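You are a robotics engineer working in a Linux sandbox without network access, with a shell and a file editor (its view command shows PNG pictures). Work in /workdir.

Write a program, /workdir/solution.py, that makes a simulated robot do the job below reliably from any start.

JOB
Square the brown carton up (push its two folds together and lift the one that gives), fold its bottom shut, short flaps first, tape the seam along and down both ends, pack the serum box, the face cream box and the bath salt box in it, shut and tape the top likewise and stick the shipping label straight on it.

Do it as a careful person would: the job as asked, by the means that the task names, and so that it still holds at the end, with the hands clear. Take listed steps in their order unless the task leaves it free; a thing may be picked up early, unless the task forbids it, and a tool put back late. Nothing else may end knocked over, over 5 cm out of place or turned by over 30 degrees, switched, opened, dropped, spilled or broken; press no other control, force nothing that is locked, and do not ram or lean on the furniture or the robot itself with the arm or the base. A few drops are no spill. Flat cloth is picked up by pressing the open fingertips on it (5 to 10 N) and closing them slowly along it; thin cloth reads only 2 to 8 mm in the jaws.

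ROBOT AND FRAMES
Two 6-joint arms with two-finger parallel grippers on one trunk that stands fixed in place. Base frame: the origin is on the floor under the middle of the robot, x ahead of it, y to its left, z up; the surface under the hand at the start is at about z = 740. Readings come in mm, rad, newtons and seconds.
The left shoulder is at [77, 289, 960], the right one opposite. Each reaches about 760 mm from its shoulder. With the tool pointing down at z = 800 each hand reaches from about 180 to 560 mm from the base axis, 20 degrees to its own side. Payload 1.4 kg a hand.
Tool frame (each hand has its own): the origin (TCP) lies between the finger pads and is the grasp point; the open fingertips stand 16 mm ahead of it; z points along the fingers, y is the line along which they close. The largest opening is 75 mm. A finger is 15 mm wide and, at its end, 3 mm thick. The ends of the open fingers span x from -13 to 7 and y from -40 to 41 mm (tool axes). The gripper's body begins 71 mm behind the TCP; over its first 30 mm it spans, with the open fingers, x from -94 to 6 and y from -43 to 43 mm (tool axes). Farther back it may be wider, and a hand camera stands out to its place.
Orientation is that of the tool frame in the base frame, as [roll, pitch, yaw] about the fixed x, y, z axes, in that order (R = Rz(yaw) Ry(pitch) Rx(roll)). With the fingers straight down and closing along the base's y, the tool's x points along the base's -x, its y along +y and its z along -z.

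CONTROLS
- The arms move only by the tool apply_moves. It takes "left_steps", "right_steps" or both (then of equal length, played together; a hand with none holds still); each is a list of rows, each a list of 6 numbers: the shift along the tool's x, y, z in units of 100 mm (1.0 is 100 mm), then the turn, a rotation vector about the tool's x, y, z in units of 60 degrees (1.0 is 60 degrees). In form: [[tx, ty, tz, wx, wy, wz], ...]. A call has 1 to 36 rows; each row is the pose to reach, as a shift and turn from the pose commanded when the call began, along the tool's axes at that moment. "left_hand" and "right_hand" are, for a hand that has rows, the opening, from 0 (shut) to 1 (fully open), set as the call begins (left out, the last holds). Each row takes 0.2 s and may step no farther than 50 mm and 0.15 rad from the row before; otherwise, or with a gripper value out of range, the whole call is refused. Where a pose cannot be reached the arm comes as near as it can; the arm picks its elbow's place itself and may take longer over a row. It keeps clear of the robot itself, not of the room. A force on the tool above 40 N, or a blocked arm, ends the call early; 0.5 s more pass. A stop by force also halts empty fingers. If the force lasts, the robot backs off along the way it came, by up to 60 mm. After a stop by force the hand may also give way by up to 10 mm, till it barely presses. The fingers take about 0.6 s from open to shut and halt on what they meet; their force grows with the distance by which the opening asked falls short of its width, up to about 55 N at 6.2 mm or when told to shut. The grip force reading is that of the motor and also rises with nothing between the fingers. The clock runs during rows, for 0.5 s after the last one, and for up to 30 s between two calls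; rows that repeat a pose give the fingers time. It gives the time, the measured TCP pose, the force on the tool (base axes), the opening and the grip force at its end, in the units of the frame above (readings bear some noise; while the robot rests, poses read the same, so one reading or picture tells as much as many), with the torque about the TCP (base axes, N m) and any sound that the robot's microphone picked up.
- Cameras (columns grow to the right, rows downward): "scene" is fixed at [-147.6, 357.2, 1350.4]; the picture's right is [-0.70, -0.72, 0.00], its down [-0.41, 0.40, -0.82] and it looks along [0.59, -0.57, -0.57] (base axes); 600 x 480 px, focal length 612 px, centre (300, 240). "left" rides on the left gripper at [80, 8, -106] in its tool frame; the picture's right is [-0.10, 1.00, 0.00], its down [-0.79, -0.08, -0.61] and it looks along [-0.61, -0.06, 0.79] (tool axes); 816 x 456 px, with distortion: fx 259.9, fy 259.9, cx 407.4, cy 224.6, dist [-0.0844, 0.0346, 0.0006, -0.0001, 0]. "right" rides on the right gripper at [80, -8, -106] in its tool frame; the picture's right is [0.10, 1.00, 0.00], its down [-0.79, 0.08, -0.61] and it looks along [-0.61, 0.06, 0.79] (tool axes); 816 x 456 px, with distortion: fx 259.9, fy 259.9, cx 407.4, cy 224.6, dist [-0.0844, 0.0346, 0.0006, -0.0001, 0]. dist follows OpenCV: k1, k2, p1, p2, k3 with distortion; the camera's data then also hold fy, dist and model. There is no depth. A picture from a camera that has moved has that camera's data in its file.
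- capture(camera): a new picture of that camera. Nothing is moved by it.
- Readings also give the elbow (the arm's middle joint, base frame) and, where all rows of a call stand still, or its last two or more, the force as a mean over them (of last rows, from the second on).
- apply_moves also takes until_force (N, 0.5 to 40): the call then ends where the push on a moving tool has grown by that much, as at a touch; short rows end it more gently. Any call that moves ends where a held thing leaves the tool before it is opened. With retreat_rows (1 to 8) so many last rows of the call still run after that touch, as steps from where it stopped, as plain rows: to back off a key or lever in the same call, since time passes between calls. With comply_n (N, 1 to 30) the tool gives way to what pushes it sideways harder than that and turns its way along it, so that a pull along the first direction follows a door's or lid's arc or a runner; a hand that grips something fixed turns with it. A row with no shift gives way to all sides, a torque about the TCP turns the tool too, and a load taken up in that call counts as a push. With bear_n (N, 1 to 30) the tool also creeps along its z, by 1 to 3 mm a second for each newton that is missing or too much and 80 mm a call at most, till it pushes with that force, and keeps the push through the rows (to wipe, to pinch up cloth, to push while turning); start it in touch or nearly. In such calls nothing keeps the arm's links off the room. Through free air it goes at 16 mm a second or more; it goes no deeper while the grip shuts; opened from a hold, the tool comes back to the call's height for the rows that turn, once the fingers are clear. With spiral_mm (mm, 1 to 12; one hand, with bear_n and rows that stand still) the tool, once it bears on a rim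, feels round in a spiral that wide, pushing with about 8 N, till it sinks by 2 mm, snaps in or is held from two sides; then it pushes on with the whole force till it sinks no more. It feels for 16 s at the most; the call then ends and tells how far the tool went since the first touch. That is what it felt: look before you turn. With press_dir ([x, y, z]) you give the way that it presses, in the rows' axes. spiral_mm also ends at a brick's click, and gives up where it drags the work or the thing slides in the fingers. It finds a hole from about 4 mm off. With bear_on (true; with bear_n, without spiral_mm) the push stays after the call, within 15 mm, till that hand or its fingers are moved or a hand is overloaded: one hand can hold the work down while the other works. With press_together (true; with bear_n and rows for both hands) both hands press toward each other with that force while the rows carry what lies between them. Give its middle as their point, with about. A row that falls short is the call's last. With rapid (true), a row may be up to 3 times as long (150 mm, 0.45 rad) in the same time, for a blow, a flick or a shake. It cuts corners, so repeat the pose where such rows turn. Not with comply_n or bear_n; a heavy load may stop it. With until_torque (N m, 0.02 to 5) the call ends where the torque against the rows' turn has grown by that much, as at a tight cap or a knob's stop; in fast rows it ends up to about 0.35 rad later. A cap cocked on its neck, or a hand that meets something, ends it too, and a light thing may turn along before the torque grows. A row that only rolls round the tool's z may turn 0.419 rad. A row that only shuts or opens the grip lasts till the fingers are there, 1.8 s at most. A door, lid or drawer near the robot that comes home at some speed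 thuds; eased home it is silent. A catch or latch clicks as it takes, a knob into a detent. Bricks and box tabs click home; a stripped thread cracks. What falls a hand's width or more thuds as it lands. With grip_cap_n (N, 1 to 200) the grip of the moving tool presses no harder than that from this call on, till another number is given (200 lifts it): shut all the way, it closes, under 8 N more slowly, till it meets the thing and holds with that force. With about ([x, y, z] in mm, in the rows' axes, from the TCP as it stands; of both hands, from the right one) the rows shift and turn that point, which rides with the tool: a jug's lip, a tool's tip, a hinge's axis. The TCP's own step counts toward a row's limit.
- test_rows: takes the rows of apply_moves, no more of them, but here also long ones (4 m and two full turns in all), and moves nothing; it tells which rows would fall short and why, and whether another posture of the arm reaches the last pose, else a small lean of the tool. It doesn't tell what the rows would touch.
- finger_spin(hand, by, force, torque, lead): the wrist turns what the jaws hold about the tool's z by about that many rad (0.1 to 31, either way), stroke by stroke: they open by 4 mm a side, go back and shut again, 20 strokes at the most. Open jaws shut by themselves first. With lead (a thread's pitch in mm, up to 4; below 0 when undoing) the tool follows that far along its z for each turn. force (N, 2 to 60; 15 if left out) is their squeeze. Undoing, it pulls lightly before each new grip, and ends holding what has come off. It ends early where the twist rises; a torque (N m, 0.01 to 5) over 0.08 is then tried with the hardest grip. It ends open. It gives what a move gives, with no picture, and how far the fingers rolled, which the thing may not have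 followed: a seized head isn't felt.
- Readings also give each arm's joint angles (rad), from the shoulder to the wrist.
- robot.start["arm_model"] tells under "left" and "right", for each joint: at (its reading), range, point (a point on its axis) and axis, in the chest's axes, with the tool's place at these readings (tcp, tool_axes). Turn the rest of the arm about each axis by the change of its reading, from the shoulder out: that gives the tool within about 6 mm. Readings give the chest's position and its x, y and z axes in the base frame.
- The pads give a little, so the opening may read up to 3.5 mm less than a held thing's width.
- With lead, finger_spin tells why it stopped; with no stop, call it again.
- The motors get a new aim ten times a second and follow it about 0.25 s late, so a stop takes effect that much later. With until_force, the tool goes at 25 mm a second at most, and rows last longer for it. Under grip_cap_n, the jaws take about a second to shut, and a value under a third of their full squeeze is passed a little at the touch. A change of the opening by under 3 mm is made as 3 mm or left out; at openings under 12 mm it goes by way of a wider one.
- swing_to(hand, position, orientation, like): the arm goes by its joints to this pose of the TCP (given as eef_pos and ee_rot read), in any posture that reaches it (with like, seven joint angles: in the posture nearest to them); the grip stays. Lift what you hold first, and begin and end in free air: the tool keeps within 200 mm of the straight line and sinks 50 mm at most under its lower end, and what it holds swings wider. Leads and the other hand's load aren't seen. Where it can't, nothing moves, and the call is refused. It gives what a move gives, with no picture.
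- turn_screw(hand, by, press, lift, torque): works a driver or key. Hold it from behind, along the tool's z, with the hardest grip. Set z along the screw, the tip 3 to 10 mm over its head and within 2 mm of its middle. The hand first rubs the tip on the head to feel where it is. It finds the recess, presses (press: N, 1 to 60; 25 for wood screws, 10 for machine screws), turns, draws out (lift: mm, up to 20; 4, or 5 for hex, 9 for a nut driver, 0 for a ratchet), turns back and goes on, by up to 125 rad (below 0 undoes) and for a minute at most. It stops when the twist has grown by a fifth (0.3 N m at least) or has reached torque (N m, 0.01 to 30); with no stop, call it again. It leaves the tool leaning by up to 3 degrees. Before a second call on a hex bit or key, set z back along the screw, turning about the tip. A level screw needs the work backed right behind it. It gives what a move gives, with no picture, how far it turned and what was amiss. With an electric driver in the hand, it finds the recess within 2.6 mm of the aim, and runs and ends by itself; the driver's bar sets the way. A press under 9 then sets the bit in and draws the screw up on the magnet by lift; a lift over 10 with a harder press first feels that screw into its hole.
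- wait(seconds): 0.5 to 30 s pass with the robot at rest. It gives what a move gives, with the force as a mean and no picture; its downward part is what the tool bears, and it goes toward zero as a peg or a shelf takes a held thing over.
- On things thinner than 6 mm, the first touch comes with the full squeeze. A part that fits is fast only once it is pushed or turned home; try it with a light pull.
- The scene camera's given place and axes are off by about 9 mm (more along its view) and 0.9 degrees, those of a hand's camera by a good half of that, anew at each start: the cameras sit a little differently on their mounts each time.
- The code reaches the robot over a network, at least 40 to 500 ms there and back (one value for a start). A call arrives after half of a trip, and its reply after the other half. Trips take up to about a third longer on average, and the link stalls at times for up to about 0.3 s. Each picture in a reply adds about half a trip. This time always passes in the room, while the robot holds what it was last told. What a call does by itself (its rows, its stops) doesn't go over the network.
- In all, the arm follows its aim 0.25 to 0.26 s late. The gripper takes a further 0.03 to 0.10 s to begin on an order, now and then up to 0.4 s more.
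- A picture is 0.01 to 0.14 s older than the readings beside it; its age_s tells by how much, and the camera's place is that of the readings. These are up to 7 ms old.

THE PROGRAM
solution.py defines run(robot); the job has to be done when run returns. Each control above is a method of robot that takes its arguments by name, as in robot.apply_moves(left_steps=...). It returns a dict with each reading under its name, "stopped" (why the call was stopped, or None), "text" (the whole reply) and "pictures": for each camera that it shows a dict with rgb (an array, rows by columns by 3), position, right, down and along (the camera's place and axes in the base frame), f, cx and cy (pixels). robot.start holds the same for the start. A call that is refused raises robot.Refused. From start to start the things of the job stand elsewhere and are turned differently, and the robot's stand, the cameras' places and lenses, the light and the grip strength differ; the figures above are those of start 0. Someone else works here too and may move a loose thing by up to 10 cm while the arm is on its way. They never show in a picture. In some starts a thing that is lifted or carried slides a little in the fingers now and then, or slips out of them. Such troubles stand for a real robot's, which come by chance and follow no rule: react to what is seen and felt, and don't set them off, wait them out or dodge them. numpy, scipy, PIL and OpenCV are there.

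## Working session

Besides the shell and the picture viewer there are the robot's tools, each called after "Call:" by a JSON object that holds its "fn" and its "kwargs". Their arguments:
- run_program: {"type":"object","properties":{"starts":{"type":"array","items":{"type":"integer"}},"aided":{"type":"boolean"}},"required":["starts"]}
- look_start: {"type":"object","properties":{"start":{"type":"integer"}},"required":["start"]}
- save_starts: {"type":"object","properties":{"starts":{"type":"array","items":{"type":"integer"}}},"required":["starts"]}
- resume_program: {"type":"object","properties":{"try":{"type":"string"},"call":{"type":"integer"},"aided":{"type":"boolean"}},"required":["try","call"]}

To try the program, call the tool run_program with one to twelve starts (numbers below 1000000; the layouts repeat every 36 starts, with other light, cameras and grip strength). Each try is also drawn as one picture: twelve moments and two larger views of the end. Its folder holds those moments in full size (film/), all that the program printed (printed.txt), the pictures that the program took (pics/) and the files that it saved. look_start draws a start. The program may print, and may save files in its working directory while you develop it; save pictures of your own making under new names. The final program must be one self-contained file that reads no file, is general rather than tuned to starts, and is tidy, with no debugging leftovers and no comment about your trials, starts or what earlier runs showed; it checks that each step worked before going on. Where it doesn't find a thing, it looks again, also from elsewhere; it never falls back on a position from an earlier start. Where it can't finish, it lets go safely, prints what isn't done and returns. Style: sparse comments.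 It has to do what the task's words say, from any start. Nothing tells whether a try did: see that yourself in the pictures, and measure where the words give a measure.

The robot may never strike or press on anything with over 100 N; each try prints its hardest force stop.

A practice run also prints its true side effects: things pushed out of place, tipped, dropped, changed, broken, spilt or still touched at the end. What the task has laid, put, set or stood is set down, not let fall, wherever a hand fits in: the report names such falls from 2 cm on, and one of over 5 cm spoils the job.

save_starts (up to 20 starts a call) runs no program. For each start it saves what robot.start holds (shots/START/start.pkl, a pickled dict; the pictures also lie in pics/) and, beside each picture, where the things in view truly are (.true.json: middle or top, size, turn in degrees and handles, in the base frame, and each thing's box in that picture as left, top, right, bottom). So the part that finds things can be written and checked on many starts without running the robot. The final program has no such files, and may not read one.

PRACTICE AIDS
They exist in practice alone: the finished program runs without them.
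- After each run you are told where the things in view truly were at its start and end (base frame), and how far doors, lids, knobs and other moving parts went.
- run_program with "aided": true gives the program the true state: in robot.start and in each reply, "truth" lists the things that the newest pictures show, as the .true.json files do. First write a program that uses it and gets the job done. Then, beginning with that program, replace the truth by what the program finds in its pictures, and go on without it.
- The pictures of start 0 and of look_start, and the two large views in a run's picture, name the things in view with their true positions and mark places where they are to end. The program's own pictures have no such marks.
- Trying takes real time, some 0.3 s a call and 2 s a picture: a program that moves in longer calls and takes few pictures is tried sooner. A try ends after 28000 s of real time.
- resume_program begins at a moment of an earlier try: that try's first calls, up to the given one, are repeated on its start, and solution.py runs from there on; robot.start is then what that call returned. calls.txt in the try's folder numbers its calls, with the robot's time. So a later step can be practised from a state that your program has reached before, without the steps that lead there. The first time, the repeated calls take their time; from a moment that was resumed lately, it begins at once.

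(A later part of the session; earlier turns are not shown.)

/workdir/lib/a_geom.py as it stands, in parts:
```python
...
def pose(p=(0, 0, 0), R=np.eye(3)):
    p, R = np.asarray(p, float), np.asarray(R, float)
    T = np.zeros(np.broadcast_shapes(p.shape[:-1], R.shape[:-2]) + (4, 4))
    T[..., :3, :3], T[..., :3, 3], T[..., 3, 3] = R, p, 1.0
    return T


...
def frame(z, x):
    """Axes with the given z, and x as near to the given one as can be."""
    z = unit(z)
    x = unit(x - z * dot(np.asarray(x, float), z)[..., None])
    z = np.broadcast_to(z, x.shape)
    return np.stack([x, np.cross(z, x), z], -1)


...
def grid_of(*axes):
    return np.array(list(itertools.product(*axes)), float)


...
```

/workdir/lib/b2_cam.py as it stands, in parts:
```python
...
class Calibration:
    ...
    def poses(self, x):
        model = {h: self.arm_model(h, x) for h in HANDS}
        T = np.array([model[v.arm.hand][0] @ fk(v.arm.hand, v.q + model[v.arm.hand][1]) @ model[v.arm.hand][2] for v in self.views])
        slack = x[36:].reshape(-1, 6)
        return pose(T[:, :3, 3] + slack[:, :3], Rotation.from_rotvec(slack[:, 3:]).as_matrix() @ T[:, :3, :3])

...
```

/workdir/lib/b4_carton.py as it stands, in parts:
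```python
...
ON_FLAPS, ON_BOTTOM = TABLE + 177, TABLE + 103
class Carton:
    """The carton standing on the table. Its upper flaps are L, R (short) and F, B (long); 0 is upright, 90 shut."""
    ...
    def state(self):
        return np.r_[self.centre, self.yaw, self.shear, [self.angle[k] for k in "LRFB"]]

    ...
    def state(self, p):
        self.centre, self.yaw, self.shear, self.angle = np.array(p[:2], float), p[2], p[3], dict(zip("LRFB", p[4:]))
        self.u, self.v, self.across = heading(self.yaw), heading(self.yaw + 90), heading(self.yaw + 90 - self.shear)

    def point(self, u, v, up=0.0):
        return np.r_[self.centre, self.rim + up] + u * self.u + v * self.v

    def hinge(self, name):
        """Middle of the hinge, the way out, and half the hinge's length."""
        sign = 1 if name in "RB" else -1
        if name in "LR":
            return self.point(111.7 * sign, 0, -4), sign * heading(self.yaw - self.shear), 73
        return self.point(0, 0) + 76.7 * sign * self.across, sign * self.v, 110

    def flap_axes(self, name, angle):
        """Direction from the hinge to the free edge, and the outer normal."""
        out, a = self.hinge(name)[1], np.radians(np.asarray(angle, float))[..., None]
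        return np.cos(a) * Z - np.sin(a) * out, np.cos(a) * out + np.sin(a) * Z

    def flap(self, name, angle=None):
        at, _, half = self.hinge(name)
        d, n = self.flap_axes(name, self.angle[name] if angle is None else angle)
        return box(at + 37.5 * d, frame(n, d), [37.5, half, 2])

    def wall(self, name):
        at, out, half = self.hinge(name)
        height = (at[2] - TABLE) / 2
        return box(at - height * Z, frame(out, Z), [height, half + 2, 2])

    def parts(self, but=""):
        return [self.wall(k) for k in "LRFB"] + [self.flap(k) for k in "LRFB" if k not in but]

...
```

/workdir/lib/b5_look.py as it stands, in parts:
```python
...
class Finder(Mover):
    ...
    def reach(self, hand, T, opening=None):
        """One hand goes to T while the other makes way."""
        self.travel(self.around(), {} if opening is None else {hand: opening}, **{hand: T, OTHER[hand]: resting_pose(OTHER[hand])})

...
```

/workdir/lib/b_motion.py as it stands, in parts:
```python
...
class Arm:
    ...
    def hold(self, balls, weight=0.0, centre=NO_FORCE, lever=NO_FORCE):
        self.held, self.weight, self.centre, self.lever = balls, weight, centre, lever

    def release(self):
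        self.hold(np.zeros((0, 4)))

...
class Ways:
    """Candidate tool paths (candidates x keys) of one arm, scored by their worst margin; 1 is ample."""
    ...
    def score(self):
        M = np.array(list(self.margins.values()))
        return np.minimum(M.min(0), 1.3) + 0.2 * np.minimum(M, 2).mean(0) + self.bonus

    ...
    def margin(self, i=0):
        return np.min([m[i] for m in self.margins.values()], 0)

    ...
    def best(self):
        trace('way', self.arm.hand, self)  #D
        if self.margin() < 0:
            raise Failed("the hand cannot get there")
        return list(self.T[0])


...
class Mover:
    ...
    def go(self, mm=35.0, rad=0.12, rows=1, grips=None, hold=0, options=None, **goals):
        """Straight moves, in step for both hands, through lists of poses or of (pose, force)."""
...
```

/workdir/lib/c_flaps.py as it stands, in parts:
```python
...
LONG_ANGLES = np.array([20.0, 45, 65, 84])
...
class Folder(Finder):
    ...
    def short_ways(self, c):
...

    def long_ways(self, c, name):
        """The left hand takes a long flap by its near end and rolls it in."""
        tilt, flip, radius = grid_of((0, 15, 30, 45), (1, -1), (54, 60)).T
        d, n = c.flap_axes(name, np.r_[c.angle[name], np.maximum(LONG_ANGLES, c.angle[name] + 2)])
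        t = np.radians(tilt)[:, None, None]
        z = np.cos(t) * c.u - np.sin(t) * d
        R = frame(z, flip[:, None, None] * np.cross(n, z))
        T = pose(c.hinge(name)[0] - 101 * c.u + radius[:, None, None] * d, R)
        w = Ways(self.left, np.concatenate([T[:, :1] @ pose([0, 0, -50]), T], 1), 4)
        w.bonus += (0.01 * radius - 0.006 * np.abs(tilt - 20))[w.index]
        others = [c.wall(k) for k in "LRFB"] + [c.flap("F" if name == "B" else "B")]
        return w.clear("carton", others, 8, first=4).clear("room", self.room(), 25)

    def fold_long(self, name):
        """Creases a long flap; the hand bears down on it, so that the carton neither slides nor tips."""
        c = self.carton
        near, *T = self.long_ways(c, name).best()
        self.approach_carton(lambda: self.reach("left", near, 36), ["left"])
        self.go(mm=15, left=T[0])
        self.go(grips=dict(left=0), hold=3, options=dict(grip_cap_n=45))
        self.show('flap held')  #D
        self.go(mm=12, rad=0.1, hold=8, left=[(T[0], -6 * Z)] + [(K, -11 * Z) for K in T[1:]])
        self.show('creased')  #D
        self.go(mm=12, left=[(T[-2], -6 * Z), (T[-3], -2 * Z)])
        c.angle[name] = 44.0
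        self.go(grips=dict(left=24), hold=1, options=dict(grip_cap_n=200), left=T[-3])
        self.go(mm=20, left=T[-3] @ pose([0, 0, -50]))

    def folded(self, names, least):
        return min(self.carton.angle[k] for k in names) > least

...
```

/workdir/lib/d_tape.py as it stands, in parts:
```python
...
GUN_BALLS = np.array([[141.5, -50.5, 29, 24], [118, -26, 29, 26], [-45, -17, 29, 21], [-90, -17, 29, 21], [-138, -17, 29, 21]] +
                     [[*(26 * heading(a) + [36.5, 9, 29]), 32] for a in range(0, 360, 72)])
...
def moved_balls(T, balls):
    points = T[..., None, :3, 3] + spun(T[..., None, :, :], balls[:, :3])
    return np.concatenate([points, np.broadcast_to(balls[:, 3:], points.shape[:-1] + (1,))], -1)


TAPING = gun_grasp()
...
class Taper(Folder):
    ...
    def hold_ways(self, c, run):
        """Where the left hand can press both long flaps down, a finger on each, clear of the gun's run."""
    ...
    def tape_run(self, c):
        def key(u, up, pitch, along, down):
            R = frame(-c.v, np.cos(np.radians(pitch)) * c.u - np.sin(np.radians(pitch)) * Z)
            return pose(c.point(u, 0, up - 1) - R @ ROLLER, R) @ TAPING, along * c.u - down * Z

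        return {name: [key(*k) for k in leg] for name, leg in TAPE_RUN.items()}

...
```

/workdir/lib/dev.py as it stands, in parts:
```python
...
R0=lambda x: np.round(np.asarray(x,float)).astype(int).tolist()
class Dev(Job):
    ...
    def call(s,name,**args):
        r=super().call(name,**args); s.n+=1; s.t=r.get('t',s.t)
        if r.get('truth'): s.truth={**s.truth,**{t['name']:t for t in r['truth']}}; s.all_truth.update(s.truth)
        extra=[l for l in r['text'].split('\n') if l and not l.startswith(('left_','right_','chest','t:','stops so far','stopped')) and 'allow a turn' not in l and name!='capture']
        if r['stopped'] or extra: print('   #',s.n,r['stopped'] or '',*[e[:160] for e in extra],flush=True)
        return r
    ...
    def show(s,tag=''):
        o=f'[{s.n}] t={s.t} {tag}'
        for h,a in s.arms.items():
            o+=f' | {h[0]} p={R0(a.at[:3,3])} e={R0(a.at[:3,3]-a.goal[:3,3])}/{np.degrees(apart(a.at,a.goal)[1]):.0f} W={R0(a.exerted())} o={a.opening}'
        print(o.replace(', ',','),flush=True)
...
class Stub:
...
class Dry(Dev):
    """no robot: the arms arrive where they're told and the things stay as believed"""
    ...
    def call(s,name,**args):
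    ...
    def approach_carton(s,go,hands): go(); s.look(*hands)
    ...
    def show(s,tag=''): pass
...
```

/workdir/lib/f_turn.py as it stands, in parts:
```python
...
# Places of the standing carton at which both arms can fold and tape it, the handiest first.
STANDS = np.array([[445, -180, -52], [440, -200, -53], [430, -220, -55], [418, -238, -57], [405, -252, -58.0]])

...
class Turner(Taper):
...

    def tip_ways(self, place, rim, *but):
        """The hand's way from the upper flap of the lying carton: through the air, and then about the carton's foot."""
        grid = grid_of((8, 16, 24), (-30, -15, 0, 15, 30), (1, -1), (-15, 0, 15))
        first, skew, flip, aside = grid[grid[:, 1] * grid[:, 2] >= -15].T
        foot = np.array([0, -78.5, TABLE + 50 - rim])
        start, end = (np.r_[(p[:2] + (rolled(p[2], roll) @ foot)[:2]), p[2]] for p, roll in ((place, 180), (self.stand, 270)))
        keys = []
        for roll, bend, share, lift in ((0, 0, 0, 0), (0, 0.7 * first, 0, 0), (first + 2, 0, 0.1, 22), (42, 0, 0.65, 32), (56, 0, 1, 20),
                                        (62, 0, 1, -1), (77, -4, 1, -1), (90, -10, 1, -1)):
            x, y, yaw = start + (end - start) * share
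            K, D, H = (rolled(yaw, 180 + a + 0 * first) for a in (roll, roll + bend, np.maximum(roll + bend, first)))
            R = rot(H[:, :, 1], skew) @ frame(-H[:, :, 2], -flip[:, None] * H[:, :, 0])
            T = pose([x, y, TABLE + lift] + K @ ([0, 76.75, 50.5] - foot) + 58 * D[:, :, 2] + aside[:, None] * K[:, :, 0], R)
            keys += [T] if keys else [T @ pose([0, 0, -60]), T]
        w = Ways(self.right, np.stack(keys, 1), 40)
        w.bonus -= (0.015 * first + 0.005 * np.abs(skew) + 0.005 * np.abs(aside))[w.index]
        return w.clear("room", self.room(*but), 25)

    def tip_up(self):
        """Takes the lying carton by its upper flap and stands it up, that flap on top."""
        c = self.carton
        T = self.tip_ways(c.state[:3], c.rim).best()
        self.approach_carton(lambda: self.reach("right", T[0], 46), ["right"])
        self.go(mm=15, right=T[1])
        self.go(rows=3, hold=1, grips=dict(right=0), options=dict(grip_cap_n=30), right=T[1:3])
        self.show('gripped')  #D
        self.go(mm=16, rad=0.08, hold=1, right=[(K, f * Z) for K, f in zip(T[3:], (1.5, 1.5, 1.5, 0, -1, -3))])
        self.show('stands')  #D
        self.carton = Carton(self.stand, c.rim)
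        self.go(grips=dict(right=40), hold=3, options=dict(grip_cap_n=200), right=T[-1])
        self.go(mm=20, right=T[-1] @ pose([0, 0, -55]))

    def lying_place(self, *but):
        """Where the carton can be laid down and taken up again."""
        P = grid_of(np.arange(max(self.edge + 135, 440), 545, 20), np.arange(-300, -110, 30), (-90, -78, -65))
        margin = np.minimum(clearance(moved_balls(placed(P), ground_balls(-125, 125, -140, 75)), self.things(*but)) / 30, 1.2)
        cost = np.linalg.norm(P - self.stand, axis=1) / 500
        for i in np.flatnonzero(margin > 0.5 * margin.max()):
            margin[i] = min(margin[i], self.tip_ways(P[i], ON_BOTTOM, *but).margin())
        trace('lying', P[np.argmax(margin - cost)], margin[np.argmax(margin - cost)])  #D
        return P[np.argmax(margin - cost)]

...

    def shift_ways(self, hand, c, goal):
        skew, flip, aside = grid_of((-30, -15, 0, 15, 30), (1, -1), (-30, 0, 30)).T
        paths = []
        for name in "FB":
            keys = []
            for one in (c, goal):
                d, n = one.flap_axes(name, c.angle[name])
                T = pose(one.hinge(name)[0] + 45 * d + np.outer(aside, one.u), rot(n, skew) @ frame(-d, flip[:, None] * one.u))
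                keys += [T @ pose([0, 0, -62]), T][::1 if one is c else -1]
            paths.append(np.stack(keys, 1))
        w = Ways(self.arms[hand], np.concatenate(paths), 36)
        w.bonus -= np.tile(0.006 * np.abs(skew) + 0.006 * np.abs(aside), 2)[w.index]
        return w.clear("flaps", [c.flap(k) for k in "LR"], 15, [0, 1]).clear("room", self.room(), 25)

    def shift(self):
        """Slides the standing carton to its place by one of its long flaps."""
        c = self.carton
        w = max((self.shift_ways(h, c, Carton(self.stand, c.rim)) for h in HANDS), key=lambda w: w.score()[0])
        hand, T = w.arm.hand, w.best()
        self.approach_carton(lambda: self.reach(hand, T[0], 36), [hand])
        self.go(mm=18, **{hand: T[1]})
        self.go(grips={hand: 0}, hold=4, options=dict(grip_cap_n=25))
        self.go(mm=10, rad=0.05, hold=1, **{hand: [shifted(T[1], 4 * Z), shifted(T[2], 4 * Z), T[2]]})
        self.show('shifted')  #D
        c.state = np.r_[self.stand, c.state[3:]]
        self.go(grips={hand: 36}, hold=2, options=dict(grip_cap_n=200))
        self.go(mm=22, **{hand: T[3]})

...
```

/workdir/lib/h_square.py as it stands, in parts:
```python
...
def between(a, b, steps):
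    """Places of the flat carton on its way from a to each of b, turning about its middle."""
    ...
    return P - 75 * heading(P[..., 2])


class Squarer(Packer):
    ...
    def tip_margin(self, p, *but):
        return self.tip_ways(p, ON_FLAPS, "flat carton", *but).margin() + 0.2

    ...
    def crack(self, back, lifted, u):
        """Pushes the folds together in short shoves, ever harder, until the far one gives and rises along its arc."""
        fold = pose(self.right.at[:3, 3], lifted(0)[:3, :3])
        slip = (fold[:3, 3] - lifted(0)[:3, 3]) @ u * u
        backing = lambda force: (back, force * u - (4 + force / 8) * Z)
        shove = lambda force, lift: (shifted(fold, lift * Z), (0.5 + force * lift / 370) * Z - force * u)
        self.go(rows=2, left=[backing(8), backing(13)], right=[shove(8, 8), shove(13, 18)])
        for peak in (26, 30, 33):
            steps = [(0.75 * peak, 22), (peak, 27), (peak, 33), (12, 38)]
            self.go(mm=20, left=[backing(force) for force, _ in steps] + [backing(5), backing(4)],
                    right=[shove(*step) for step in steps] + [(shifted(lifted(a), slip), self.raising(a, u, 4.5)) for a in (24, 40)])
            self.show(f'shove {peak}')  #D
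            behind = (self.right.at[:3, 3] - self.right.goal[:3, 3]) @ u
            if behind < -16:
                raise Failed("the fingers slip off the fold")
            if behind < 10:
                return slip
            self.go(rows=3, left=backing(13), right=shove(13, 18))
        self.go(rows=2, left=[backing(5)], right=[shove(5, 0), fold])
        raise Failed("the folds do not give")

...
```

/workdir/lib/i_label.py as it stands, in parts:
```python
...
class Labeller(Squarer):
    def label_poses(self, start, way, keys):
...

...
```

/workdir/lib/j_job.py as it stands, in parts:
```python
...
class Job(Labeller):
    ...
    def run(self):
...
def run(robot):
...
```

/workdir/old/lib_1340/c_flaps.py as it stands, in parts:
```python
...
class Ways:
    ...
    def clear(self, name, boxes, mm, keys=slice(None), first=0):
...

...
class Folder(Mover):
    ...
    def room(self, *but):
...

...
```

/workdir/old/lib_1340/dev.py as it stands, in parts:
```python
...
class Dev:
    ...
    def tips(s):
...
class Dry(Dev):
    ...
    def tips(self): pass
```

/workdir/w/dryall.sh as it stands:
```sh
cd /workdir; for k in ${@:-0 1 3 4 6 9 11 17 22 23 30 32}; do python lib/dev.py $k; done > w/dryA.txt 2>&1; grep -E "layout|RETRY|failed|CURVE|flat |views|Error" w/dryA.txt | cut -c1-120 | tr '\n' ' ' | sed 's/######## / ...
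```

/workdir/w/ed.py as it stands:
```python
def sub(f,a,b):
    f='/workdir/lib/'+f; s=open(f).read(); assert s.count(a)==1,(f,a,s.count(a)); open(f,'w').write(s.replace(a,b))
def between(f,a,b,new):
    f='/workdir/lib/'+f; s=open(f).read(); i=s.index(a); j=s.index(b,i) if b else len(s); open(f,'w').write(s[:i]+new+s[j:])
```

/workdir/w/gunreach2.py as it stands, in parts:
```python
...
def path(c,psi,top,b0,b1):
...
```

View /workdir/runs/079_start4/film.png

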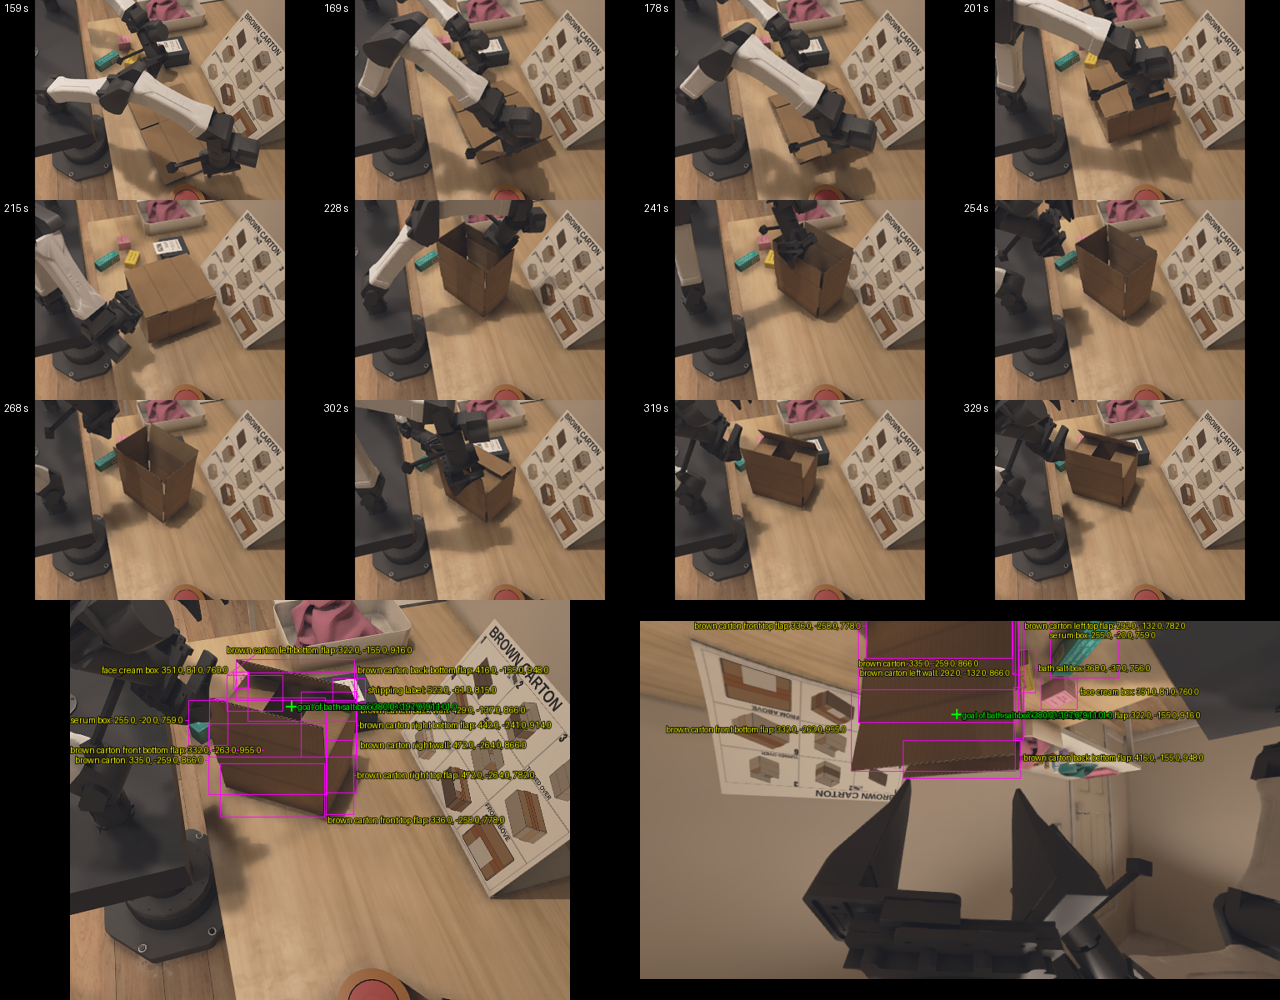

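```bash
cd /workdir; sed -n 100,116p runs/079_start4/calls.txt | cut -c1-150; python w/mont.py w/a.png 3 0.8 runs/079_start4/film/05_228s.png runs/079_start4/film/06_241s.png runs/079_start4/film/07_254s.png
```

```text
100 210.0 s capture
101 215.2 s apply_moves
102 215.6 s capture
103 217.5 s apply_moves
104 221.0 s apply_moves
105 227.8 s apply_moves
106 229.3 s apply_moves
107 230.6 s apply_moves
108 234.0 s apply_moves
109 234.3 s capture
110 234.6 s capture
111 239.3 s apply_moves
112 239.5 s capture
113 241.3 s apply_moves
114 244.4 s apply_moves
115 246.9 s apply_moves
116 248.5 s apply_moves
```

View /workdir/w/a.png

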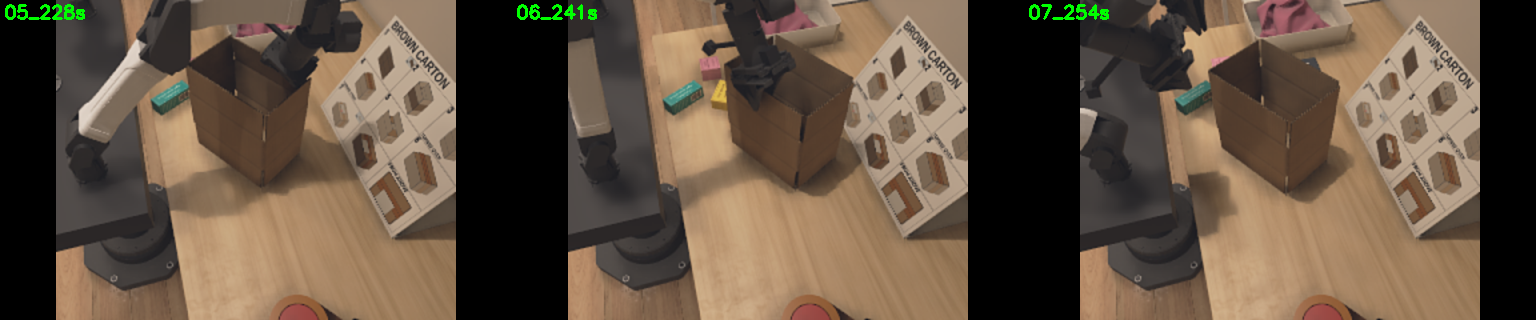

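```bash
cd /workdir/w; cat > t_stand.py <<'E'
import sys; sys.path.insert(0,'/workdir/lib')
from dev import *
j=Dry(Stub()); j.places={}; j.clutter=[]
for rim in (ON_FLAPS,ON_BOTTOM):
  for yaw in (-40,-46,-52,-58,-64):
    print('rim',rim,'yaw',yaw,'(B,F,tape) x=380..500 across, y=-280..-140 down')
    for y in range(-280,-139,35):
        row=''
        for x in range(380,501,30):
            c=Carton([x,y,yaw],rim,L=90,R=90,F=-10,B=-10); mb=j.long_ways(c,'B').margin(); c.angle['B']=44; mf=j.long_ways(c,'F').margin()
            T=np.array([T for leg in j.tape_run(c).values() for T,_ in leg]); w=Ways(j.right,T[None],24)
            row+=f'  {mb:4.1f} {mf:4.1f} {w.margin():4.1f} |'
        print(y,row)
E
python t_stand.py
```

```text
rim 917.0 yaw -40 (B,F,tape) x=380..500 across, y=-280..-140 down
-280   -0.4  0.3 -0.8 |   0.2  0.3  0.3 |   0.2  0.3  0.2 |   0.2  0.3  0.1 |   0.2  0.2  0.1 |
-245   -0.4  0.3  0.3 |   0.2  0.3  0.6 |   0.2  0.3  0.5 |   0.2  0.3  0.5 |   0.2  0.3  0.6 |
-210   -0.4  0.3  1.0 |   0.2  0.3  1.0 |   0.2  0.3  1.0 |   0.2  0.3  1.0 |   0.2  0.3  1.2 |
-175   -0.4  0.3  1.5 |   0.1  0.3  1.4 |   0.2  0.3  1.4 |   0.2  0.3  1.5 |   0.2  0.3  1.6 |
-140   -0.4  0.3  1.6 |   0.0  0.3  1.7 |   0.2  0.3  1.9 |   0.2  0.3  2.0 |   0.2  0.3  2.1 |
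rim 917.0 yaw -46 (B,F,tape) x=380..500 across, y=-280..-140 down
-280   -0.2  0.3  0.2 |   0.2  0.3  0.6 |   0.2  0.3  0.5 |   0.2  0.3  0.6 |   0.2  0.3  0.7 |
-245   -0.2  0.3  1.1 |   0.2  0.3  1.0 |   0.2  0.3  1.0 |   0.2  0.3  1.1 |   0.2  0.3  1.3 |
-210   -0.2  0.3  1.5 |   0.2  0.3  1.4 |   0.2  0.3  1.5 |   0.2  0.3  1.5 |   0.2  0.3  1.7 |
-175   -0.3  0.3  1.6 |   0.2  0.3  1.8 |   0.2  0.3  1.9 |   0.2  0.3  2.0 |   0.2  0.3  2.2 |
-140   -0.3  0.3  1.6 |   0.1  0.3  1.8 |   0.2  0.3  2.4 |   0.2  0.3  2.5 |   0.2  0.3  2.7 |
rim 917.0 yaw -52 (B,F,tape) x=380..500 across, y=-280..-140 down
-280   -0.1  0.3  0.9 |   0.2  0.3  1.0 |   0.2  0.3  1.1 |   0.2  0.3  1.2 |   0.2  0.3  1.4 |
-245   -0.1  0.3  1.5 |   0.2  0.3  1.5 |   0.2  0.3  1.5 |   0.2  0.3  1.6 |   0.2  0.3  1.8 |
-210   -0.1  0.3  1.6 |   0.2  0.3  1.9 |   0.2  0.3  2.0 |   0.2  0.3  2.1 |   0.2  0.3  2.3 |
-175   -0.1  0.3  1.6 |   0.2  0.3  2.0 |   0.2  0.3  2.4 |   0.2  0.3  2.6 |   0.2  0.3  2.8 |
-140   -0.1  0.3  1.6 |   0.2  0.3  2.0 |   0.2  0.3  2.4 |   0.2  0.3  2.8 |   0.2  0.3  3.1 |
rim 917.0 yaw -58 (B,F,tape) x=380..500 across, y=-280..-140 down
-280    0.1  0.3  1.5 |   0.2  0.3  1.5 |   0.2  0.3  1.6 |   0.2  0.3  1.7 |   0.2  0.3  1.9 |
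-245   -0.0  0.3  1.7 |   0.2  0.3  1.9 |   0.2  0.3  2.0 |   0.2  0.3  2.2 |   0.2  0.3  2.4 |
-210   -0.0  0.3  1.6 |   0.2  0.3  2.0 |   0.2  0.3  2.4 |   0.2  0.3  2.6 |   0.2  0.3  2.8 |
-175   -0.1  0.3  1.6 |   0.2  0.3  1.9 |   0.2  0.3  2.3 |   0.2  0.3  2.6 |   0.2  0.3  2.9 |
-140   -0.1  0.3  1.6 |   0.2  0.3  1.9 |   0.2  0.3  2.2 |   0.2  0.3  2.5 |   0.2  0.3  2.8 |
rim 917.0 yaw -64 (B,F,tape) x=380..500 across, y=-280..-140 down
-280    0.2  0.3  1.6 |   0.2  0.3  1.9 |   0.2  0.3  2.1 |   0.2  0.3  2.3 |   0.2  0.3  2.5 |
-245    0.2  0.3  1.5 |   0.2  0.3  1.9 |   0.2  0.3  2.3 |   0.2  0.3  2.6 |   0.2  0.3  2.9 |
-210    0.2  0.3  1.5 |   0.2  0.3  1.8 |   0.2  0.3  2.1 |   0.2  0.3  2.4 |   0.2  0.3  2.7 |
-175    0.2  0.3  1.4 |   0.2  0.3  1.7 |   0.2  0.3  2.0 |   0.2  0.3  2.3 |   0.2  0.3  2.6 |
-140    0.1  0.3  1.4 |   0.2  0.3  1.7 |   0.2  0.3  1.9 |   0.2  0.3  2.2 |   0.2  0.3  2.5 |
rim 843.0 yaw -40 (B,F,tape) x=380..500 across, y=-280..-140 down
-280   -1.3 -0.2 -2.0 |  -0.4 -0.2 -2.2 |   0.1  0.2 -2.1 |   0.2  0.3 -1.9 |   0.2  0.3 -1.6 |
-245   -1.3  0.0 -1.3 |  -0.5  0.0 -1.2 |   0.2  0.2 -1.3 |   0.2  0.3 -1.1 |   0.2  0.3 -0.7 |
-210   -1.4  0.0 -1.3 |  -0.6  0.0 -0.4 |   0.1  0.1 -0.3 |   0.2  0.3 -0.1 |   0.2  0.3  0.4 |
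-175   -1.6  0.0 -1.3 |  -0.7  0.0 -0.2 |   0.0  0.1  0.5 |   0.2  0.3  1.0 |   0.2  0.3  1.2 |
-140   -1.6 -0.1 -1.3 |  -1.1  0.0 -0.2 |  -0.1  0.0  0.5 |   0.2  0.2  1.1 |   0.2  0.3  1.2 |
rim 843.0 yaw -46 (B,F,tape) x=380..500 across, y=-280..-140 down
-280   -0.9  0.0 -1.1 |   0.1  0.0 -1.2 |   0.2  0.3 -1.3 |   0.2  0.3 -1.1 |   0.2  0.3 -0.5 |
-245   -1.0  0.0 -1.1 |   0.0  0.0 -0.4 |   0.2  0.3 -0.3 |   0.2  0.3 -0.1 |   0.2  0.3  0.5 |
-210   -1.1  0.0 -1.1 |  -0.3  0.0  0.1 |   0.2  0.3  0.6 |   0.2  0.3  1.0 |   0.2  0.3  1.2 |
-175   -1.2  0.0 -1.1 |  -0.7  0.0  0.1 |   0.2  0.3  1.1 |   0.2  0.3  1.1 |   0.2  0.3  1.3 |
-140   -1.6  0.0 -1.1 |  -0.8  0.0  0.1 |   0.2  0.1  1.1 |   0.2  0.3  1.1 |   0.2  0.3  1.3 |
rim 843.0 yaw -52 (B,F,tape) x=380..500 across, y=-280..-140 down
-280   -0.3  0.0 -0.8 |   0.2  0.2 -0.5 |   0.2  0.3 -0.4 |   0.2  0.3  0.0 |   0.2  0.3  0.7 |
-245   -0.4  0.0 -0.8 |  -0.0  0.2  0.3 |   0.2  0.3  0.5 |   0.2  0.3  1.0 |   0.2  0.3  1.3 |
-210   -0.7  0.0 -0.8 |  -0.1  0.2  0.4 |   0.2  0.3  1.1 |   0.2  0.3  1.2 |   0.2  0.3  1.6 |
-175   -1.2  0.0 -0.8 |  -0.4  0.2  0.4 |   0.2  0.3  1.1 |   0.2  0.3  1.2 |   0.2  0.3  1.7 |
-140   -1.3  0.0 -0.8 |  -0.5  0.0  0.4 |   0.0  0.3  1.1 |   0.2  0.3  1.2 |   0.2  0.3  1.7 |
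rim 843.0 yaw -58 (B,F,tape) x=380..500 across, y=-280..-140 down
-280    0.2  0.0 -0.4 |   0.2  0.3  0.2 |   0.2  0.3  0.5 |   0.2  0.3  1.1 |   0.2  0.3  1.4 |
-245   -0.3  0.0 -0.4 |   0.2  0.3  0.8 |   0.2  0.3  1.1 |   0.2  0.3  1.5 |   0.2  0.3  1.7 |
-210   -0.6  0.0 -0.4 |   0.0  0.3  0.8 |   0.2  0.3  1.1 |   0.2  0.3  1.5 |   0.2  0.3  2.0 |
-175   -0.7  0.0 -0.4 |  -0.1  0.3  0.8 |   0.2  0.3  1.1 |   0.2  0.3  1.5 |   0.2  0.3  2.1 |
-140   -1.2  0.0 -0.4 |  -0.3  0.3  0.8 |  -0.1  0.3  1.1 |   0.0  0.3  1.5 |   0.2  0.3  2.1 |
rim 843.0 yaw -64 (B,F,tape) x=380..500 across, y=-280..-140 down
-280    0.2  0.3  0.2 |   0.2  0.3  1.0 |   0.2  0.3  1.3 |   0.2  0.3  1.5 |   0.2  0.3  1.8 |
-245    0.0  0.3  0.2 |   0.2  0.3  1.1 |   0.2  0.3  1.3 |   0.2  0.3  1.9 |   0.2  0.3  2.1 |
-210   -0.4  0.3  0.2 |   0.2  0.3  1.1 |   0.2  0.3  1.3 |   0.2  0.3  2.0 |   0.2  0.3  2.4 |
-175   -0.6  0.3  0.2 |  -0.1  0.3  1.1 |   0.1  0.3  1.3 |   0.2  0.3  2.0 |   0.2  0.3  2.5 |
-140   -0.7  0.3  0.2 |  -0.5  0.3  1.1 |  -0.3  0.3  1.3 |  -0.1  0.3  2.0 |   0.2  0.3  2.5 |
```

```bash
cd /workdir/w; cat > e1.py <<'E'
from ed import *
sub('h_square.py',"if behind < 10:","if behind < 18:")
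between('c_flaps.py',"    def long_ways(self, c, name):","    def folded(",'''    def long_ways(self, c, name):
        """The left hand takes a long flap by its near end and rolls it in."""
        tilt, flip, radius = grid_of((0, 15, 30, 45, 60), (1, -1), (56, 61)).T
        angles = np.r_[c.angle[name], np.maximum(LONG_ANGLES, c.angle[name] + 2)]
        T = np.stack([c.flap_grasp(name, a, -101, radius, tilt - 90, flip) for a in angles], 1)
        w = Ways(self.left, np.concatenate([T[:, :1] @ pose([0, 0, -50]), T], 1), 4)
        w.bonus += (0.01 * radius - 0.006 * np.abs(tilt - 20))[w.index]
        others = [c.wall(k) for k in "LRFB"] + [c.flap("F" if name == "B" else "B")]
        return w.clear("carton", others, 8, first=8).clear("room", self.room(), 25)

    def fold_long(self, name):
        """Creases a long flap; the hand bears down on it, so that the carton neither slides nor tips."""
        c = self.carton
        near, *T = self.long_ways(c, name).best()
        self.approach_carton(lambda: self.reach("left", near, 36), ["left"])
        self.go(mm=15, left=T[0])
        self.go(grips=dict(left=0), hold=3, options=dict(grip_cap_n=45))
        self.show('flap held')  #D
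        with contextlib.suppress(Stopped):
            self.go(mm=12, rad=0.1, left=[(T[0], -6 * Z)] + [(K, -11 * Z) for K in T[1:]])
            self.call("wait", seconds=5)
        self.show('creased')  #D
        self.go(mm=12, left=[(T[-2], -6 * Z), (T[-3], -2 * Z)])
        c.angle[name] = 44.0
        self.go(grips=dict(left=24), hold=1, options=dict(grip_cap_n=200), left=T[-3])
        self.go(mm=20, left=T[-3] @ pose([0, 0, -50]))

''')
sub('b4_carton.py',"    def wall(self, name):",'''    def flap_grasp(self, name, angle, along, radius, skew, flip):
        """Tool poses that pinch a long flap; at a skew of 0 they come over its edge, at -90 from its end at L."""
        (d, n), s = self.flap_axes(name, angle), np.radians(skew)[:, None]
        z = -np.cos(s) * d - np.sin(s) * self.u
        at = self.hinge(name)[0] + np.multiply.outer(along, self.u) + np.multiply.outer(radius, d)
        return pose(at, frame(z, flip[:, None] * np.cross(n, z)))

    def wall(self, name):''')
between('f_turn.py',"    def shift_ways(self, hand, c, goal):","    def shift(self):",'''    def shift_ways(self, hand, name, c, goal):
        grid = np.r_[grid_of((-30, 0, 30), (48,), (-30, -15, 0, 15, 30), (1, -1)), grid_of((-101,), (56,), (-90, -70, -50), (1, -1))]
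        start, end = (one.flap_grasp(name, c.angle[name], *grid.T) for one in (c, goal))
        w = Ways(self.arms[hand], np.stack([start @ pose([0, 0, -58]), start, end, end @ pose([0, 0, -58])], 1), 30)
        w.bonus -= 0.005 * (np.abs(grid[:, 0]) + np.abs(grid[:, 2]))[w.index]
        return w.clear("carton", c.parts(name), 12, [0, 1]).clear("room", self.room(), 25)

''')
sub('f_turn.py',"self.shift_ways(h, c, Carton(self.stand, c.rim)) for h in HANDS)","self.shift_ways(h, k, c, Carton(self.stand, c.rim)) for h in HANDS for k in \"FB\")")
E
python e1.py; cat > t_stand.py <<'E'
import sys; sys.path.insert(0,'/workdir/lib')
from dev import *
j=Dry(Stub()); j.places={}; j.clutter=[]
j.right.hold(moved_balls(inv(TAPING),GUN_BALLS)); held=j.right.held
def marg(p,rim):
    j.right.release()
    c=Carton(p,rim,L=0,R=0,F=-10,B=-10); m={}
    a,b=j.short_ways(c); m['L']=a.margin(); m['R']=b.margin()
    c=Carton(p,rim,L=90,R=90,F=-10,B=-10); m['B']=j.long_ways(c,'B').margin(); c.angle['B']=44; m['F']=j.long_ways(c,'F').margin()
    c.angle['F']=44; j.right.hold(held); run=j.tape_run(c); poses=lambda *legs: [T for leg in legs for T, _ in run[leg]]
    m['t']=Ways(j.right,np.array(poses(*run))[None],24).margin()
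    m['h']=j.hold_ways(c,poses('up','over')).margin(); 
    if rim<900:
        m['l']=Ways(j.left,j.label_poses(c.point(0,37),c.u,LAY),26).margin()
    return m
for yaw in (-52,-58,-64,-70):
    print('yaw',yaw,'x=410..500 across')
    for y in range(-310,-139,35):
        row=''
        for x in range(410,501,30):
            for rim in (ON_FLAPS,ON_BOTTOM):
                m=marg([x,y,yaw],rim); k=min(m,key=m.get); row+=f' {k}{m[k]:4.1f}'
            row+=' |'
        print(y,row,flush=True)
E
time python t_stand.py
```

```text
yaw -52 x=410..500 across
-310  L 0.1 t-1.2 | L-1.3 t-1.2 | L-3.3 L-1.4 | L-5.4 L-3.6 |
-275  B 0.9 t-0.4 | L 0.6 t-0.3 | L-0.1 t 0.2 | L-2.3 L-0.4 |
-240  F 0.7 B-0.1 | F 0.8 B 0.4 | L 0.7 B 0.4 | R-1.5 B 0.6 |
-205  B 0.3 B-0.2 | B 0.5 B 0.2 | F 0.7 B 0.4 | R-1.2 B 0.4 |
-170  B 0.2 B-0.4 | B 0.4 B 0.2 | B 0.4 B 0.2 | R-1.2 B 0.2 |
yaw -58 x=410..500 across
-310  L 0.1 t-0.5 | L-1.7 t-0.3 | L-3.8 L-2.0 | L-6.0 L-4.3 |
-275  F 1.0 t 0.3 | L 0.6 B 0.4 | L-0.7 L 0.6 | L-3.0 L-1.2 |
-240  B 0.6 B 0.3 | B 0.8 B 0.4 | R 0.9 B 0.4 | R-0.3 B 0.6 |
-205  B 0.4 B-0.0 | B 0.4 B 0.2 | F 0.7 B 0.3 | R-0.1 B 0.4 |
-170  B 0.4 B-0.1 | B 0.4 B 0.2 | B 0.4 B 0.2 | R 0.0 B 0.2 |
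yaw -64 x=410..500 across
-310  L-0.4 t 0.2 | L-2.5 L-0.7 | L-4.7 L-2.9 | L-7.0 L-5.1 |
-275  B 1.0 B 0.4 | L 0.5 B 0.4 | L-1.7 L 0.4 | L-4.0 L-1.9 |
-240  B 0.6 B 0.2 | B 0.8 B 0.4 | R 1.0 B 0.4 | L-0.8 B 0.6 |
-205  B 0.4 B 0.2 | B 0.4 B 0.2 | B 0.7 B 0.2 | R 0.6 B 0.4 |
-170  B 0.3 B-0.1 | B 0.4 B 0.1 | B 0.4 B 0.2 | R 0.6 B 0.2 |
yaw -70 x=410..500 across
-310  L-1.4 B 0.7 | L-3.4 L-1.3 | L-5.2 L-3.2 | L-7.2 L-5.3 |
-275  B 1.0 B 0.4 | L-0.0 B 0.4 | L-2.0 L 0.2 | L-3.9 L-1.8 |
-240  B 0.7 B 0.2 | B 0.9 B 0.3 | R 1.1 B 0.4 | L-0.7 F 0.7 |
-205  B 0.4 B 0.2 | B 0.6 B 0.2 | B 0.8 B 0.2 | R 0.8 B 0.4 |
-170  B 0.3 B-0.3 | B 0.4 B-0.1 | B 0.6 B 0.2 | R 0.8 B 0.2 |
real	0m4.420s
user	0m4.454s
sys	0m0.132s
```

```bash
cd /workdir/w; cat > t_long.py <<'E'
import sys; sys.path.insert(0,'/workdir/lib')
from dev import *
j=Dry(Stub()); j.places={}; j.clutter=[]
for p in ([455,-225,-58],[440,-255,-62]):
 for rim in (ON_FLAPS,ON_BOTTOM):
  for name in 'BF':
    c=Carton(p,rim,L=90,R=90,F=-10,B=-10 if name=='B' else 44)
    for hand,end in (('left',-1),('right',1)):
        g=grid_of((0, 15, 30, 45, 60), (1, -1), (58,)); tilt, flip, radius = g.T
        angles = np.r_[c.angle[name], LONG_ANGLES]
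        T = np.stack([c.flap_grasp(name, a, 101*end, radius, (90-tilt)*end, flip) for a in angles], 1)
        w = Ways(j.arms[hand], np.concatenate([T[:, :1] @ pose([0, 0, -50]), T], 1), 4)
        w.clear('wall',[c.wall(k) for k in 'LRFB'],8,first=8).clear('flap',[c.flap("F" if name == "B" else "B")],8).clear('room',j.room(),25)
        o=np.argsort(-w.margin(slice(None)))[:2]
        print(p,rim,name,hand,*[f'{R0(g[w.index[i]][:2])} '+' '.join(f'{k[:2]}{m[i]:.1f}' for k,m in w.margins.items()) for i in o],sep=' | ')
E
python t_long.py
```

```text
[455, -225, -58] | 917.0 | B | left | [0, 1] re0.8 tr2.8 wa1.9 fl4.7 ro5.1 | [15, 1] re1.1 tr2.1 wa0.4 fl1.4 ro5.6
[455, -225, -58] | 917.0 | B | right | [60, -1] re-18.5 tr6.4 wa-1.8 fl-2.8 ro5.8 | [60, 1] re-20.9 tr8.0 wa-0.0 fl-0.1 ro5.6
[455, -225, -58] | 917.0 | F | left | [0, -1] re0.9 tr3.1 wa1.9 fl3.2 ro5.1 | [30, -1] re2.1 tr4.0 wa0.7 fl0.9 ro5.7
[455, -225, -58] | 917.0 | F | right | [0, -1] re-11.0 tr8.0 wa0.2 fl5.7 ro5.1 | [15, -1] re-11.1 tr8.0 wa-1.4 fl-0.2 ro5.4
[455, -225, -58] | 843.0 | B | left | [15, 1] re0.4 tr1.9 wa0.4 fl1.4 ro2.6 | [30, 1] re1.0 tr1.5 wa0.7 fl0.2 ro2.7
[455, -225, -58] | 843.0 | B | right | [60, -1] re-15.1 tr6.8 wa-1.8 fl-2.8 ro2.8 | [60, 1] re-18.1 tr8.0 wa-0.0 fl-0.1 ro2.6
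[455, -225, -58] | 843.0 | F | left | [30, -1] re1.4 tr2.7 wa0.7 fl0.9 ro2.7 | [15, -1] re0.7 tr3.0 wa0.4 fl1.6 ro2.6
[455, -225, -58] | 843.0 | F | right | [0, -1] re-12.0 tr8.0 wa-0.2 fl4.8 ro2.5 | [15, -1] re-12.1 tr8.0 wa-2.0 fl-1.1 ro2.9
[440, -255, -62] | 917.0 | B | left | [0, 1] re1.0 tr2.9 wa1.9 fl4.7 ro5.1 | [15, 1] re1.3 tr2.1 wa0.4 fl1.4 ro5.6
[440, -255, -62] | 917.0 | B | right | [60, -1] re-16.5 tr5.8 wa-1.8 fl-2.8 ro5.8 | [60, 1] re-18.8 tr8.0 wa-0.0 fl-0.1 ro5.6
[440, -255, -62] | 917.0 | F | left | [0, -1] re1.1 tr3.1 wa1.9 fl3.2 ro5.1 | [30, -1] re2.3 tr4.0 wa0.7 fl0.9 ro5.7
[440, -255, -62] | 917.0 | F | right | [15, -1] re-9.1 tr8.0 wa0.2 fl1.0 ro5.4 | [0, -1] re-9.2 tr8.0 wa-0.1 fl7.1 ro5.0
[440, -255, -62] | 843.0 | B | left | [15, 1] re0.6 tr1.8 wa0.4 fl1.4 ro2.6 | [30, 1] re1.2 tr1.3 wa0.7 fl0.2 ro2.7
[440, -255, -62] | 843.0 | B | right | [60, -1] re-13.0 tr6.3 wa-1.8 fl-2.8 ro2.8 | [60, 1] re-16.0 tr8.0 wa-0.0 fl-0.1 ro2.6
[440, -255, -62] | 843.0 | F | left | [30, -1] re1.7 tr2.6 wa0.7 fl0.9 ro2.7 | [15, -1] re0.9 tr3.0 wa0.4 fl1.6 ro2.6
[440, -255, -62] | 843.0 | F | right | [15, -1] re-10.1 tr8.0 wa-0.6 fl0.2 ro2.8 | [0, -1] re-10.1 tr8.0 wa0.1 fl6.2 ro2.3
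```

```bash
cd /workdir/w; cat > e2.py <<'E'
from ed import *
sub('f_turn.py',"[[445, -180, -52], [440, -200, -53], [430, -220, -55], [418, -238, -57], [405, -252, -58.0]]","[[460, -205, -57], [455, -225, -59], [448, -243, -61], [440, -260, -63], [428, -275, -64.0]]")
sub('f_turn.py',"def tip_ways(self, place, rim, *but):","def tip_ways(self, hand, place, rim, *but):")
sub('f_turn.py',"""        grid = grid_of((8, 16, 24), (-30, -15, 0, 15, 30), (1, -1), (-15, 0, 15))
        first, skew, flip, aside = grid[grid[:, 1] * grid[:, 2] >= -15].T""","""        grid = grid_of((8, 16, 24), range(-45, 46, 15), (1, -1), (-15, 0, 15))
        first, skew, flip, aside = grid[grid[:, 1] * grid[:, 2] >= -15].T""")
sub('f_turn.py',"w = Ways(self.right, np.stack(keys, 1), 40)","w = Ways(self.arms[hand], np.stack(keys, 1), 40)")
sub('f_turn.py',"self.tip_ways(P[i], ON_BOTTOM","self.tip_ways(\"right\", P[i], ON_BOTTOM")
sub('h_square.py',"self.tip_ways(p, ON_FLAPS","self.tip_ways(\"right\", p, ON_FLAPS")
between('f_turn.py',"        T = self.tip_ways(c.state[:3], c.rim).best()","    def lying_place",'''        w = max((self.tip_ways(h, c.state[:3], c.rim) for h in HANDS), key=lambda w: w.score()[0])
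        hand, T = w.arm.hand, w.best()
        self.approach_carton(lambda: self.reach(hand, T[0], 46), [hand])
        self.go(mm=15, **{hand: T[1]})
        self.go(rows=3, hold=1, grips={hand: 0}, options=dict(grip_cap_n=30), **{hand: T[1:3]})
        self.show('gripped')  #D
        self.go(mm=16, rad=0.08, hold=1, **{hand: [(K, f * Z) for K, f in zip(T[3:], (1.5, 1.5, 1.5, 0, -1, -3))]})
        self.show('stands')  #D
        self.carton = Carton(self.stand, c.rim)
        self.go(grips={hand: 40}, hold=3, options=dict(grip_cap_n=200), **{hand: T[-1]})
        self.go(mm=20, **{hand: T[-1] @ pose([0, 0, -65])})

''')
E
python e2.py; cat > t_tip2.py <<'E'
import sys; sys.path.insert(0,'/workdir/lib')
from dev import *
j=Dry(Stub()); j.places={}; j.clutter=[]; j.stand=STANDS[2]
for yaw in (-92,-82,-70):
    print('yaw',yaw,'x=410..560 (left,right)')
    for y in range(-380,-139,40):
        print(y,*[' '.join(f'{j.tip_ways(h,np.array([x,y,yaw]),ON_FLAPS).margin():4.1f}' for h in HANDS) for x in range(410,561,30)],sep=' | ')
E
python t_tip2.py; bash dryall.sh; grep -E "stand|lying" dryA.txt | tr '\n' ' ' | sed 's/\.0//g; s/, /,/g; s/  */ /g'
```

```text
yaw -92 x=410..560 (left,right)
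-380 | -3.2 -0.5 | -3.2  0.7 | -3.2  1.2 | -3.2  1.3 | -3.2  1.4 | -3.2  1.4
-340 | -3.2 -0.5 | -3.2  0.7 | -3.2  1.0 | -3.2  1.3 | -3.2  1.4 | -3.2  1.4
-300 | -3.2  0.4 | -3.2  1.0 | -3.2  1.3 | -3.2  1.6 | -3.2  1.4 | -3.2  1.7
-260 | -3.2  0.8 | -3.2  1.1 | -3.2  1.3 | -3.2  1.4 | -3.2  1.5 | -3.2  1.3
-220 | -3.2  0.8 | -3.2  1.3 | -3.2  1.3 | -3.2  1.3 | -3.2  1.3 | -3.2  1.3
-180 | -3.2  0.8 | -3.2  1.3 | -3.2  1.3 | -3.2  1.3 | -3.2  1.3 | -3.2  1.3
-140 | -3.2  0.8 | -3.2  1.3 | -3.2  1.3 | -3.2  1.3 | -3.2  1.2 | -3.2  1.3
yaw -82 x=410..560 (left,right)
-380 | -3.2 -0.4 | -3.2  0.6 | -3.2  0.8 | -3.2  0.8 | -3.2  1.2 | -3.2  1.5
-340 | -3.2 -0.6 | -3.2  0.3 | -3.2  0.9 | -3.2  1.3 | -3.2  1.4 | -3.2  1.3
-300 | -3.2 -0.9 | -3.2  0.4 | -3.2  1.1 | -3.2  1.2 | -3.2  1.4 | -3.2  1.4
-260 | -3.2 -0.0 | -3.2  0.6 | -3.2  1.1 | -3.2  1.4 | -3.2  1.4 | -3.2  1.4
-220 | -3.2  0.3 | -3.2  1.0 | -3.2  1.4 | -3.2  1.6 | -3.2  1.5 | -3.2  1.7
-180 | -3.2  0.5 | -3.2  1.0 | -3.2  1.3 | -3.2  1.4 | -3.2  1.6 | -3.2  1.5
-140 | -3.2  0.6 | -3.2  1.1 | -3.2  1.3 | -3.2  1.3 | -3.2  1.4 | -3.2  1.3
yaw -70 x=410..560 (left,right)
-380 | -3.2  0.5 | -3.2  0.8 | -3.1  1.3 | -3.1  1.3 | -3.9  1.3 | -5.3  1.3
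-340 | -3.2 -0.4 | -3.2  0.6 | -3.2  0.9 | -3.2  0.8 | -3.2  1.2 | -3.2  1.3
-300 | -3.2 -0.6 | -3.2  0.6 | -3.2  0.8 | -3.2  0.8 | -3.2  0.8 | -3.2  1.2
-260 | -3.2 -0.7 | -3.2  0.2 | -3.2  0.9 | -3.2  1.1 | -3.2  1.3 | -3.2  1.6
-220 | -3.2 -0.7 | -3.2  0.5 | -3.2  1.1 | -3.2  1.4 | -3.2  1.4 | -3.2  1.5
-180 | -3.2  0.1 | -3.2  0.7 | -3.2  1.0 | -3.2  1.3 | -3.2  1.3 | -3.2  1.4
-140 | -3.2  0.2 | -3.2  0.8 | -3.2  1.2 | -3.2  1.7 | -3.2  1.5 | -3.2  1.7

layout 0 flat [471,-199,-131] [463,-224,-74] 1.2 views 70 calls 226 t 630.3 
layout 1 flat [495,-163,-113] [497,-165,-77] 1.6 views 72 calls 243 t 656.8 
layout 3 flat [448,-308,-5] [464,-273,-74] 1.2 views 70 calls 226 t 624.7 
layout 4 flat [407,-317,-90] [438,-340,-77] 0.6 views 69 calls 225 t 624.9 
layout 6 flat [420,-288,-68] [414,-298,-93] 0.6 views 70 calls 225 t 629.4 
layout 9 flat [519,-127,-79] [471,-131,-74] 1.5 views 71 calls 236 t 637.8 
layout 11 flat [468,-340,-116] [463,-340,-84] 1 views 69 calls 225 t 617.7 
layout 17 flat [457,-237,-59] [455,-240,-74] 1.2 views 71 calls 236 t 645.6 
layout 22 flat [469,-143,-54] [469,-143,-54] 0.9 views 67 calls 228 t 615.4 
layout 23 flat [335,-254,-57] [455,-315,-82] 1.1 views 69 calls 225 t 644.1 
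layout 30 flat [394,-6,-91] [430,-82,-74] 1.1 views 72 calls 243 t 642.4 
layout 32 flat [552,-100,-108] [546,-124,-77] 1.5 views 73 calls 252 t 671.2 
 stand [460,-205,-57] [83.4,97.7,108.5,120.2,134.7] lying [480,-210,-78] 1.2 lying [480,-210,-78] 1.2 stand [460,-205,-57] [132.1,113,97.9,86.7,79.7] lying [480,-210,-78] 1.2 lying [480,-210,-78] 1.2 stand [460,-205,-57] [110.6,127.3,144.3,161.5,179.7] lying [480,-210,-78] 1.2 lying [480,-210,-78] 1.2 stand [428,-275,-64] [-15,-12.6,-10,7.8,24.3] lying [440,-300,-65] 1.2 lying [440,-300,-65] 1.2 stand [428,-275,-64] [-6.8,7.5,25.6,42.6,60.5] lying [440,-300,-65] 1.2 lying [440,-300,-65] 1.2 stand [460,-205,-57] [94.2,75.5,62.1,53,45.6] lying [480,-210,-78] 1.2 lying [480,-210,-78] 1.2 stand [460,-205,-57] [53.4,67,80.2,93,109] lying [440,-210,-90] 1.2 lying [480,-210,-65] 1.1 stand [460,-205,-57] [130.6,140.6,152.5,165.3,169.8] lying [480,-210,-78] 1.2 lying [480,-210,-78] 1.2 stand [460,-205,-57] [154.3,155.8,159.4,150.6,141.6] lying [480,-210,-78] 1.2 lying [480,-210,-78] 1.2 stand [440,-260,-63] [15,26.2,40.6,57.2,75.5] lying [460,-270,-65] 1.2 lying [460,-270,-65] 1.2 stand [460,-205,-57] [88.1,66.6,46.2,28.3,18.9] lying [480,-210,-78] 1.2 lying [480,-210,-78] 1.2 stand [460,-205,-57] [138.6,125,115,105.1,97.4] lying [479,-210,-78] 1.2 lying [479,-210,-78] 1.2 
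```

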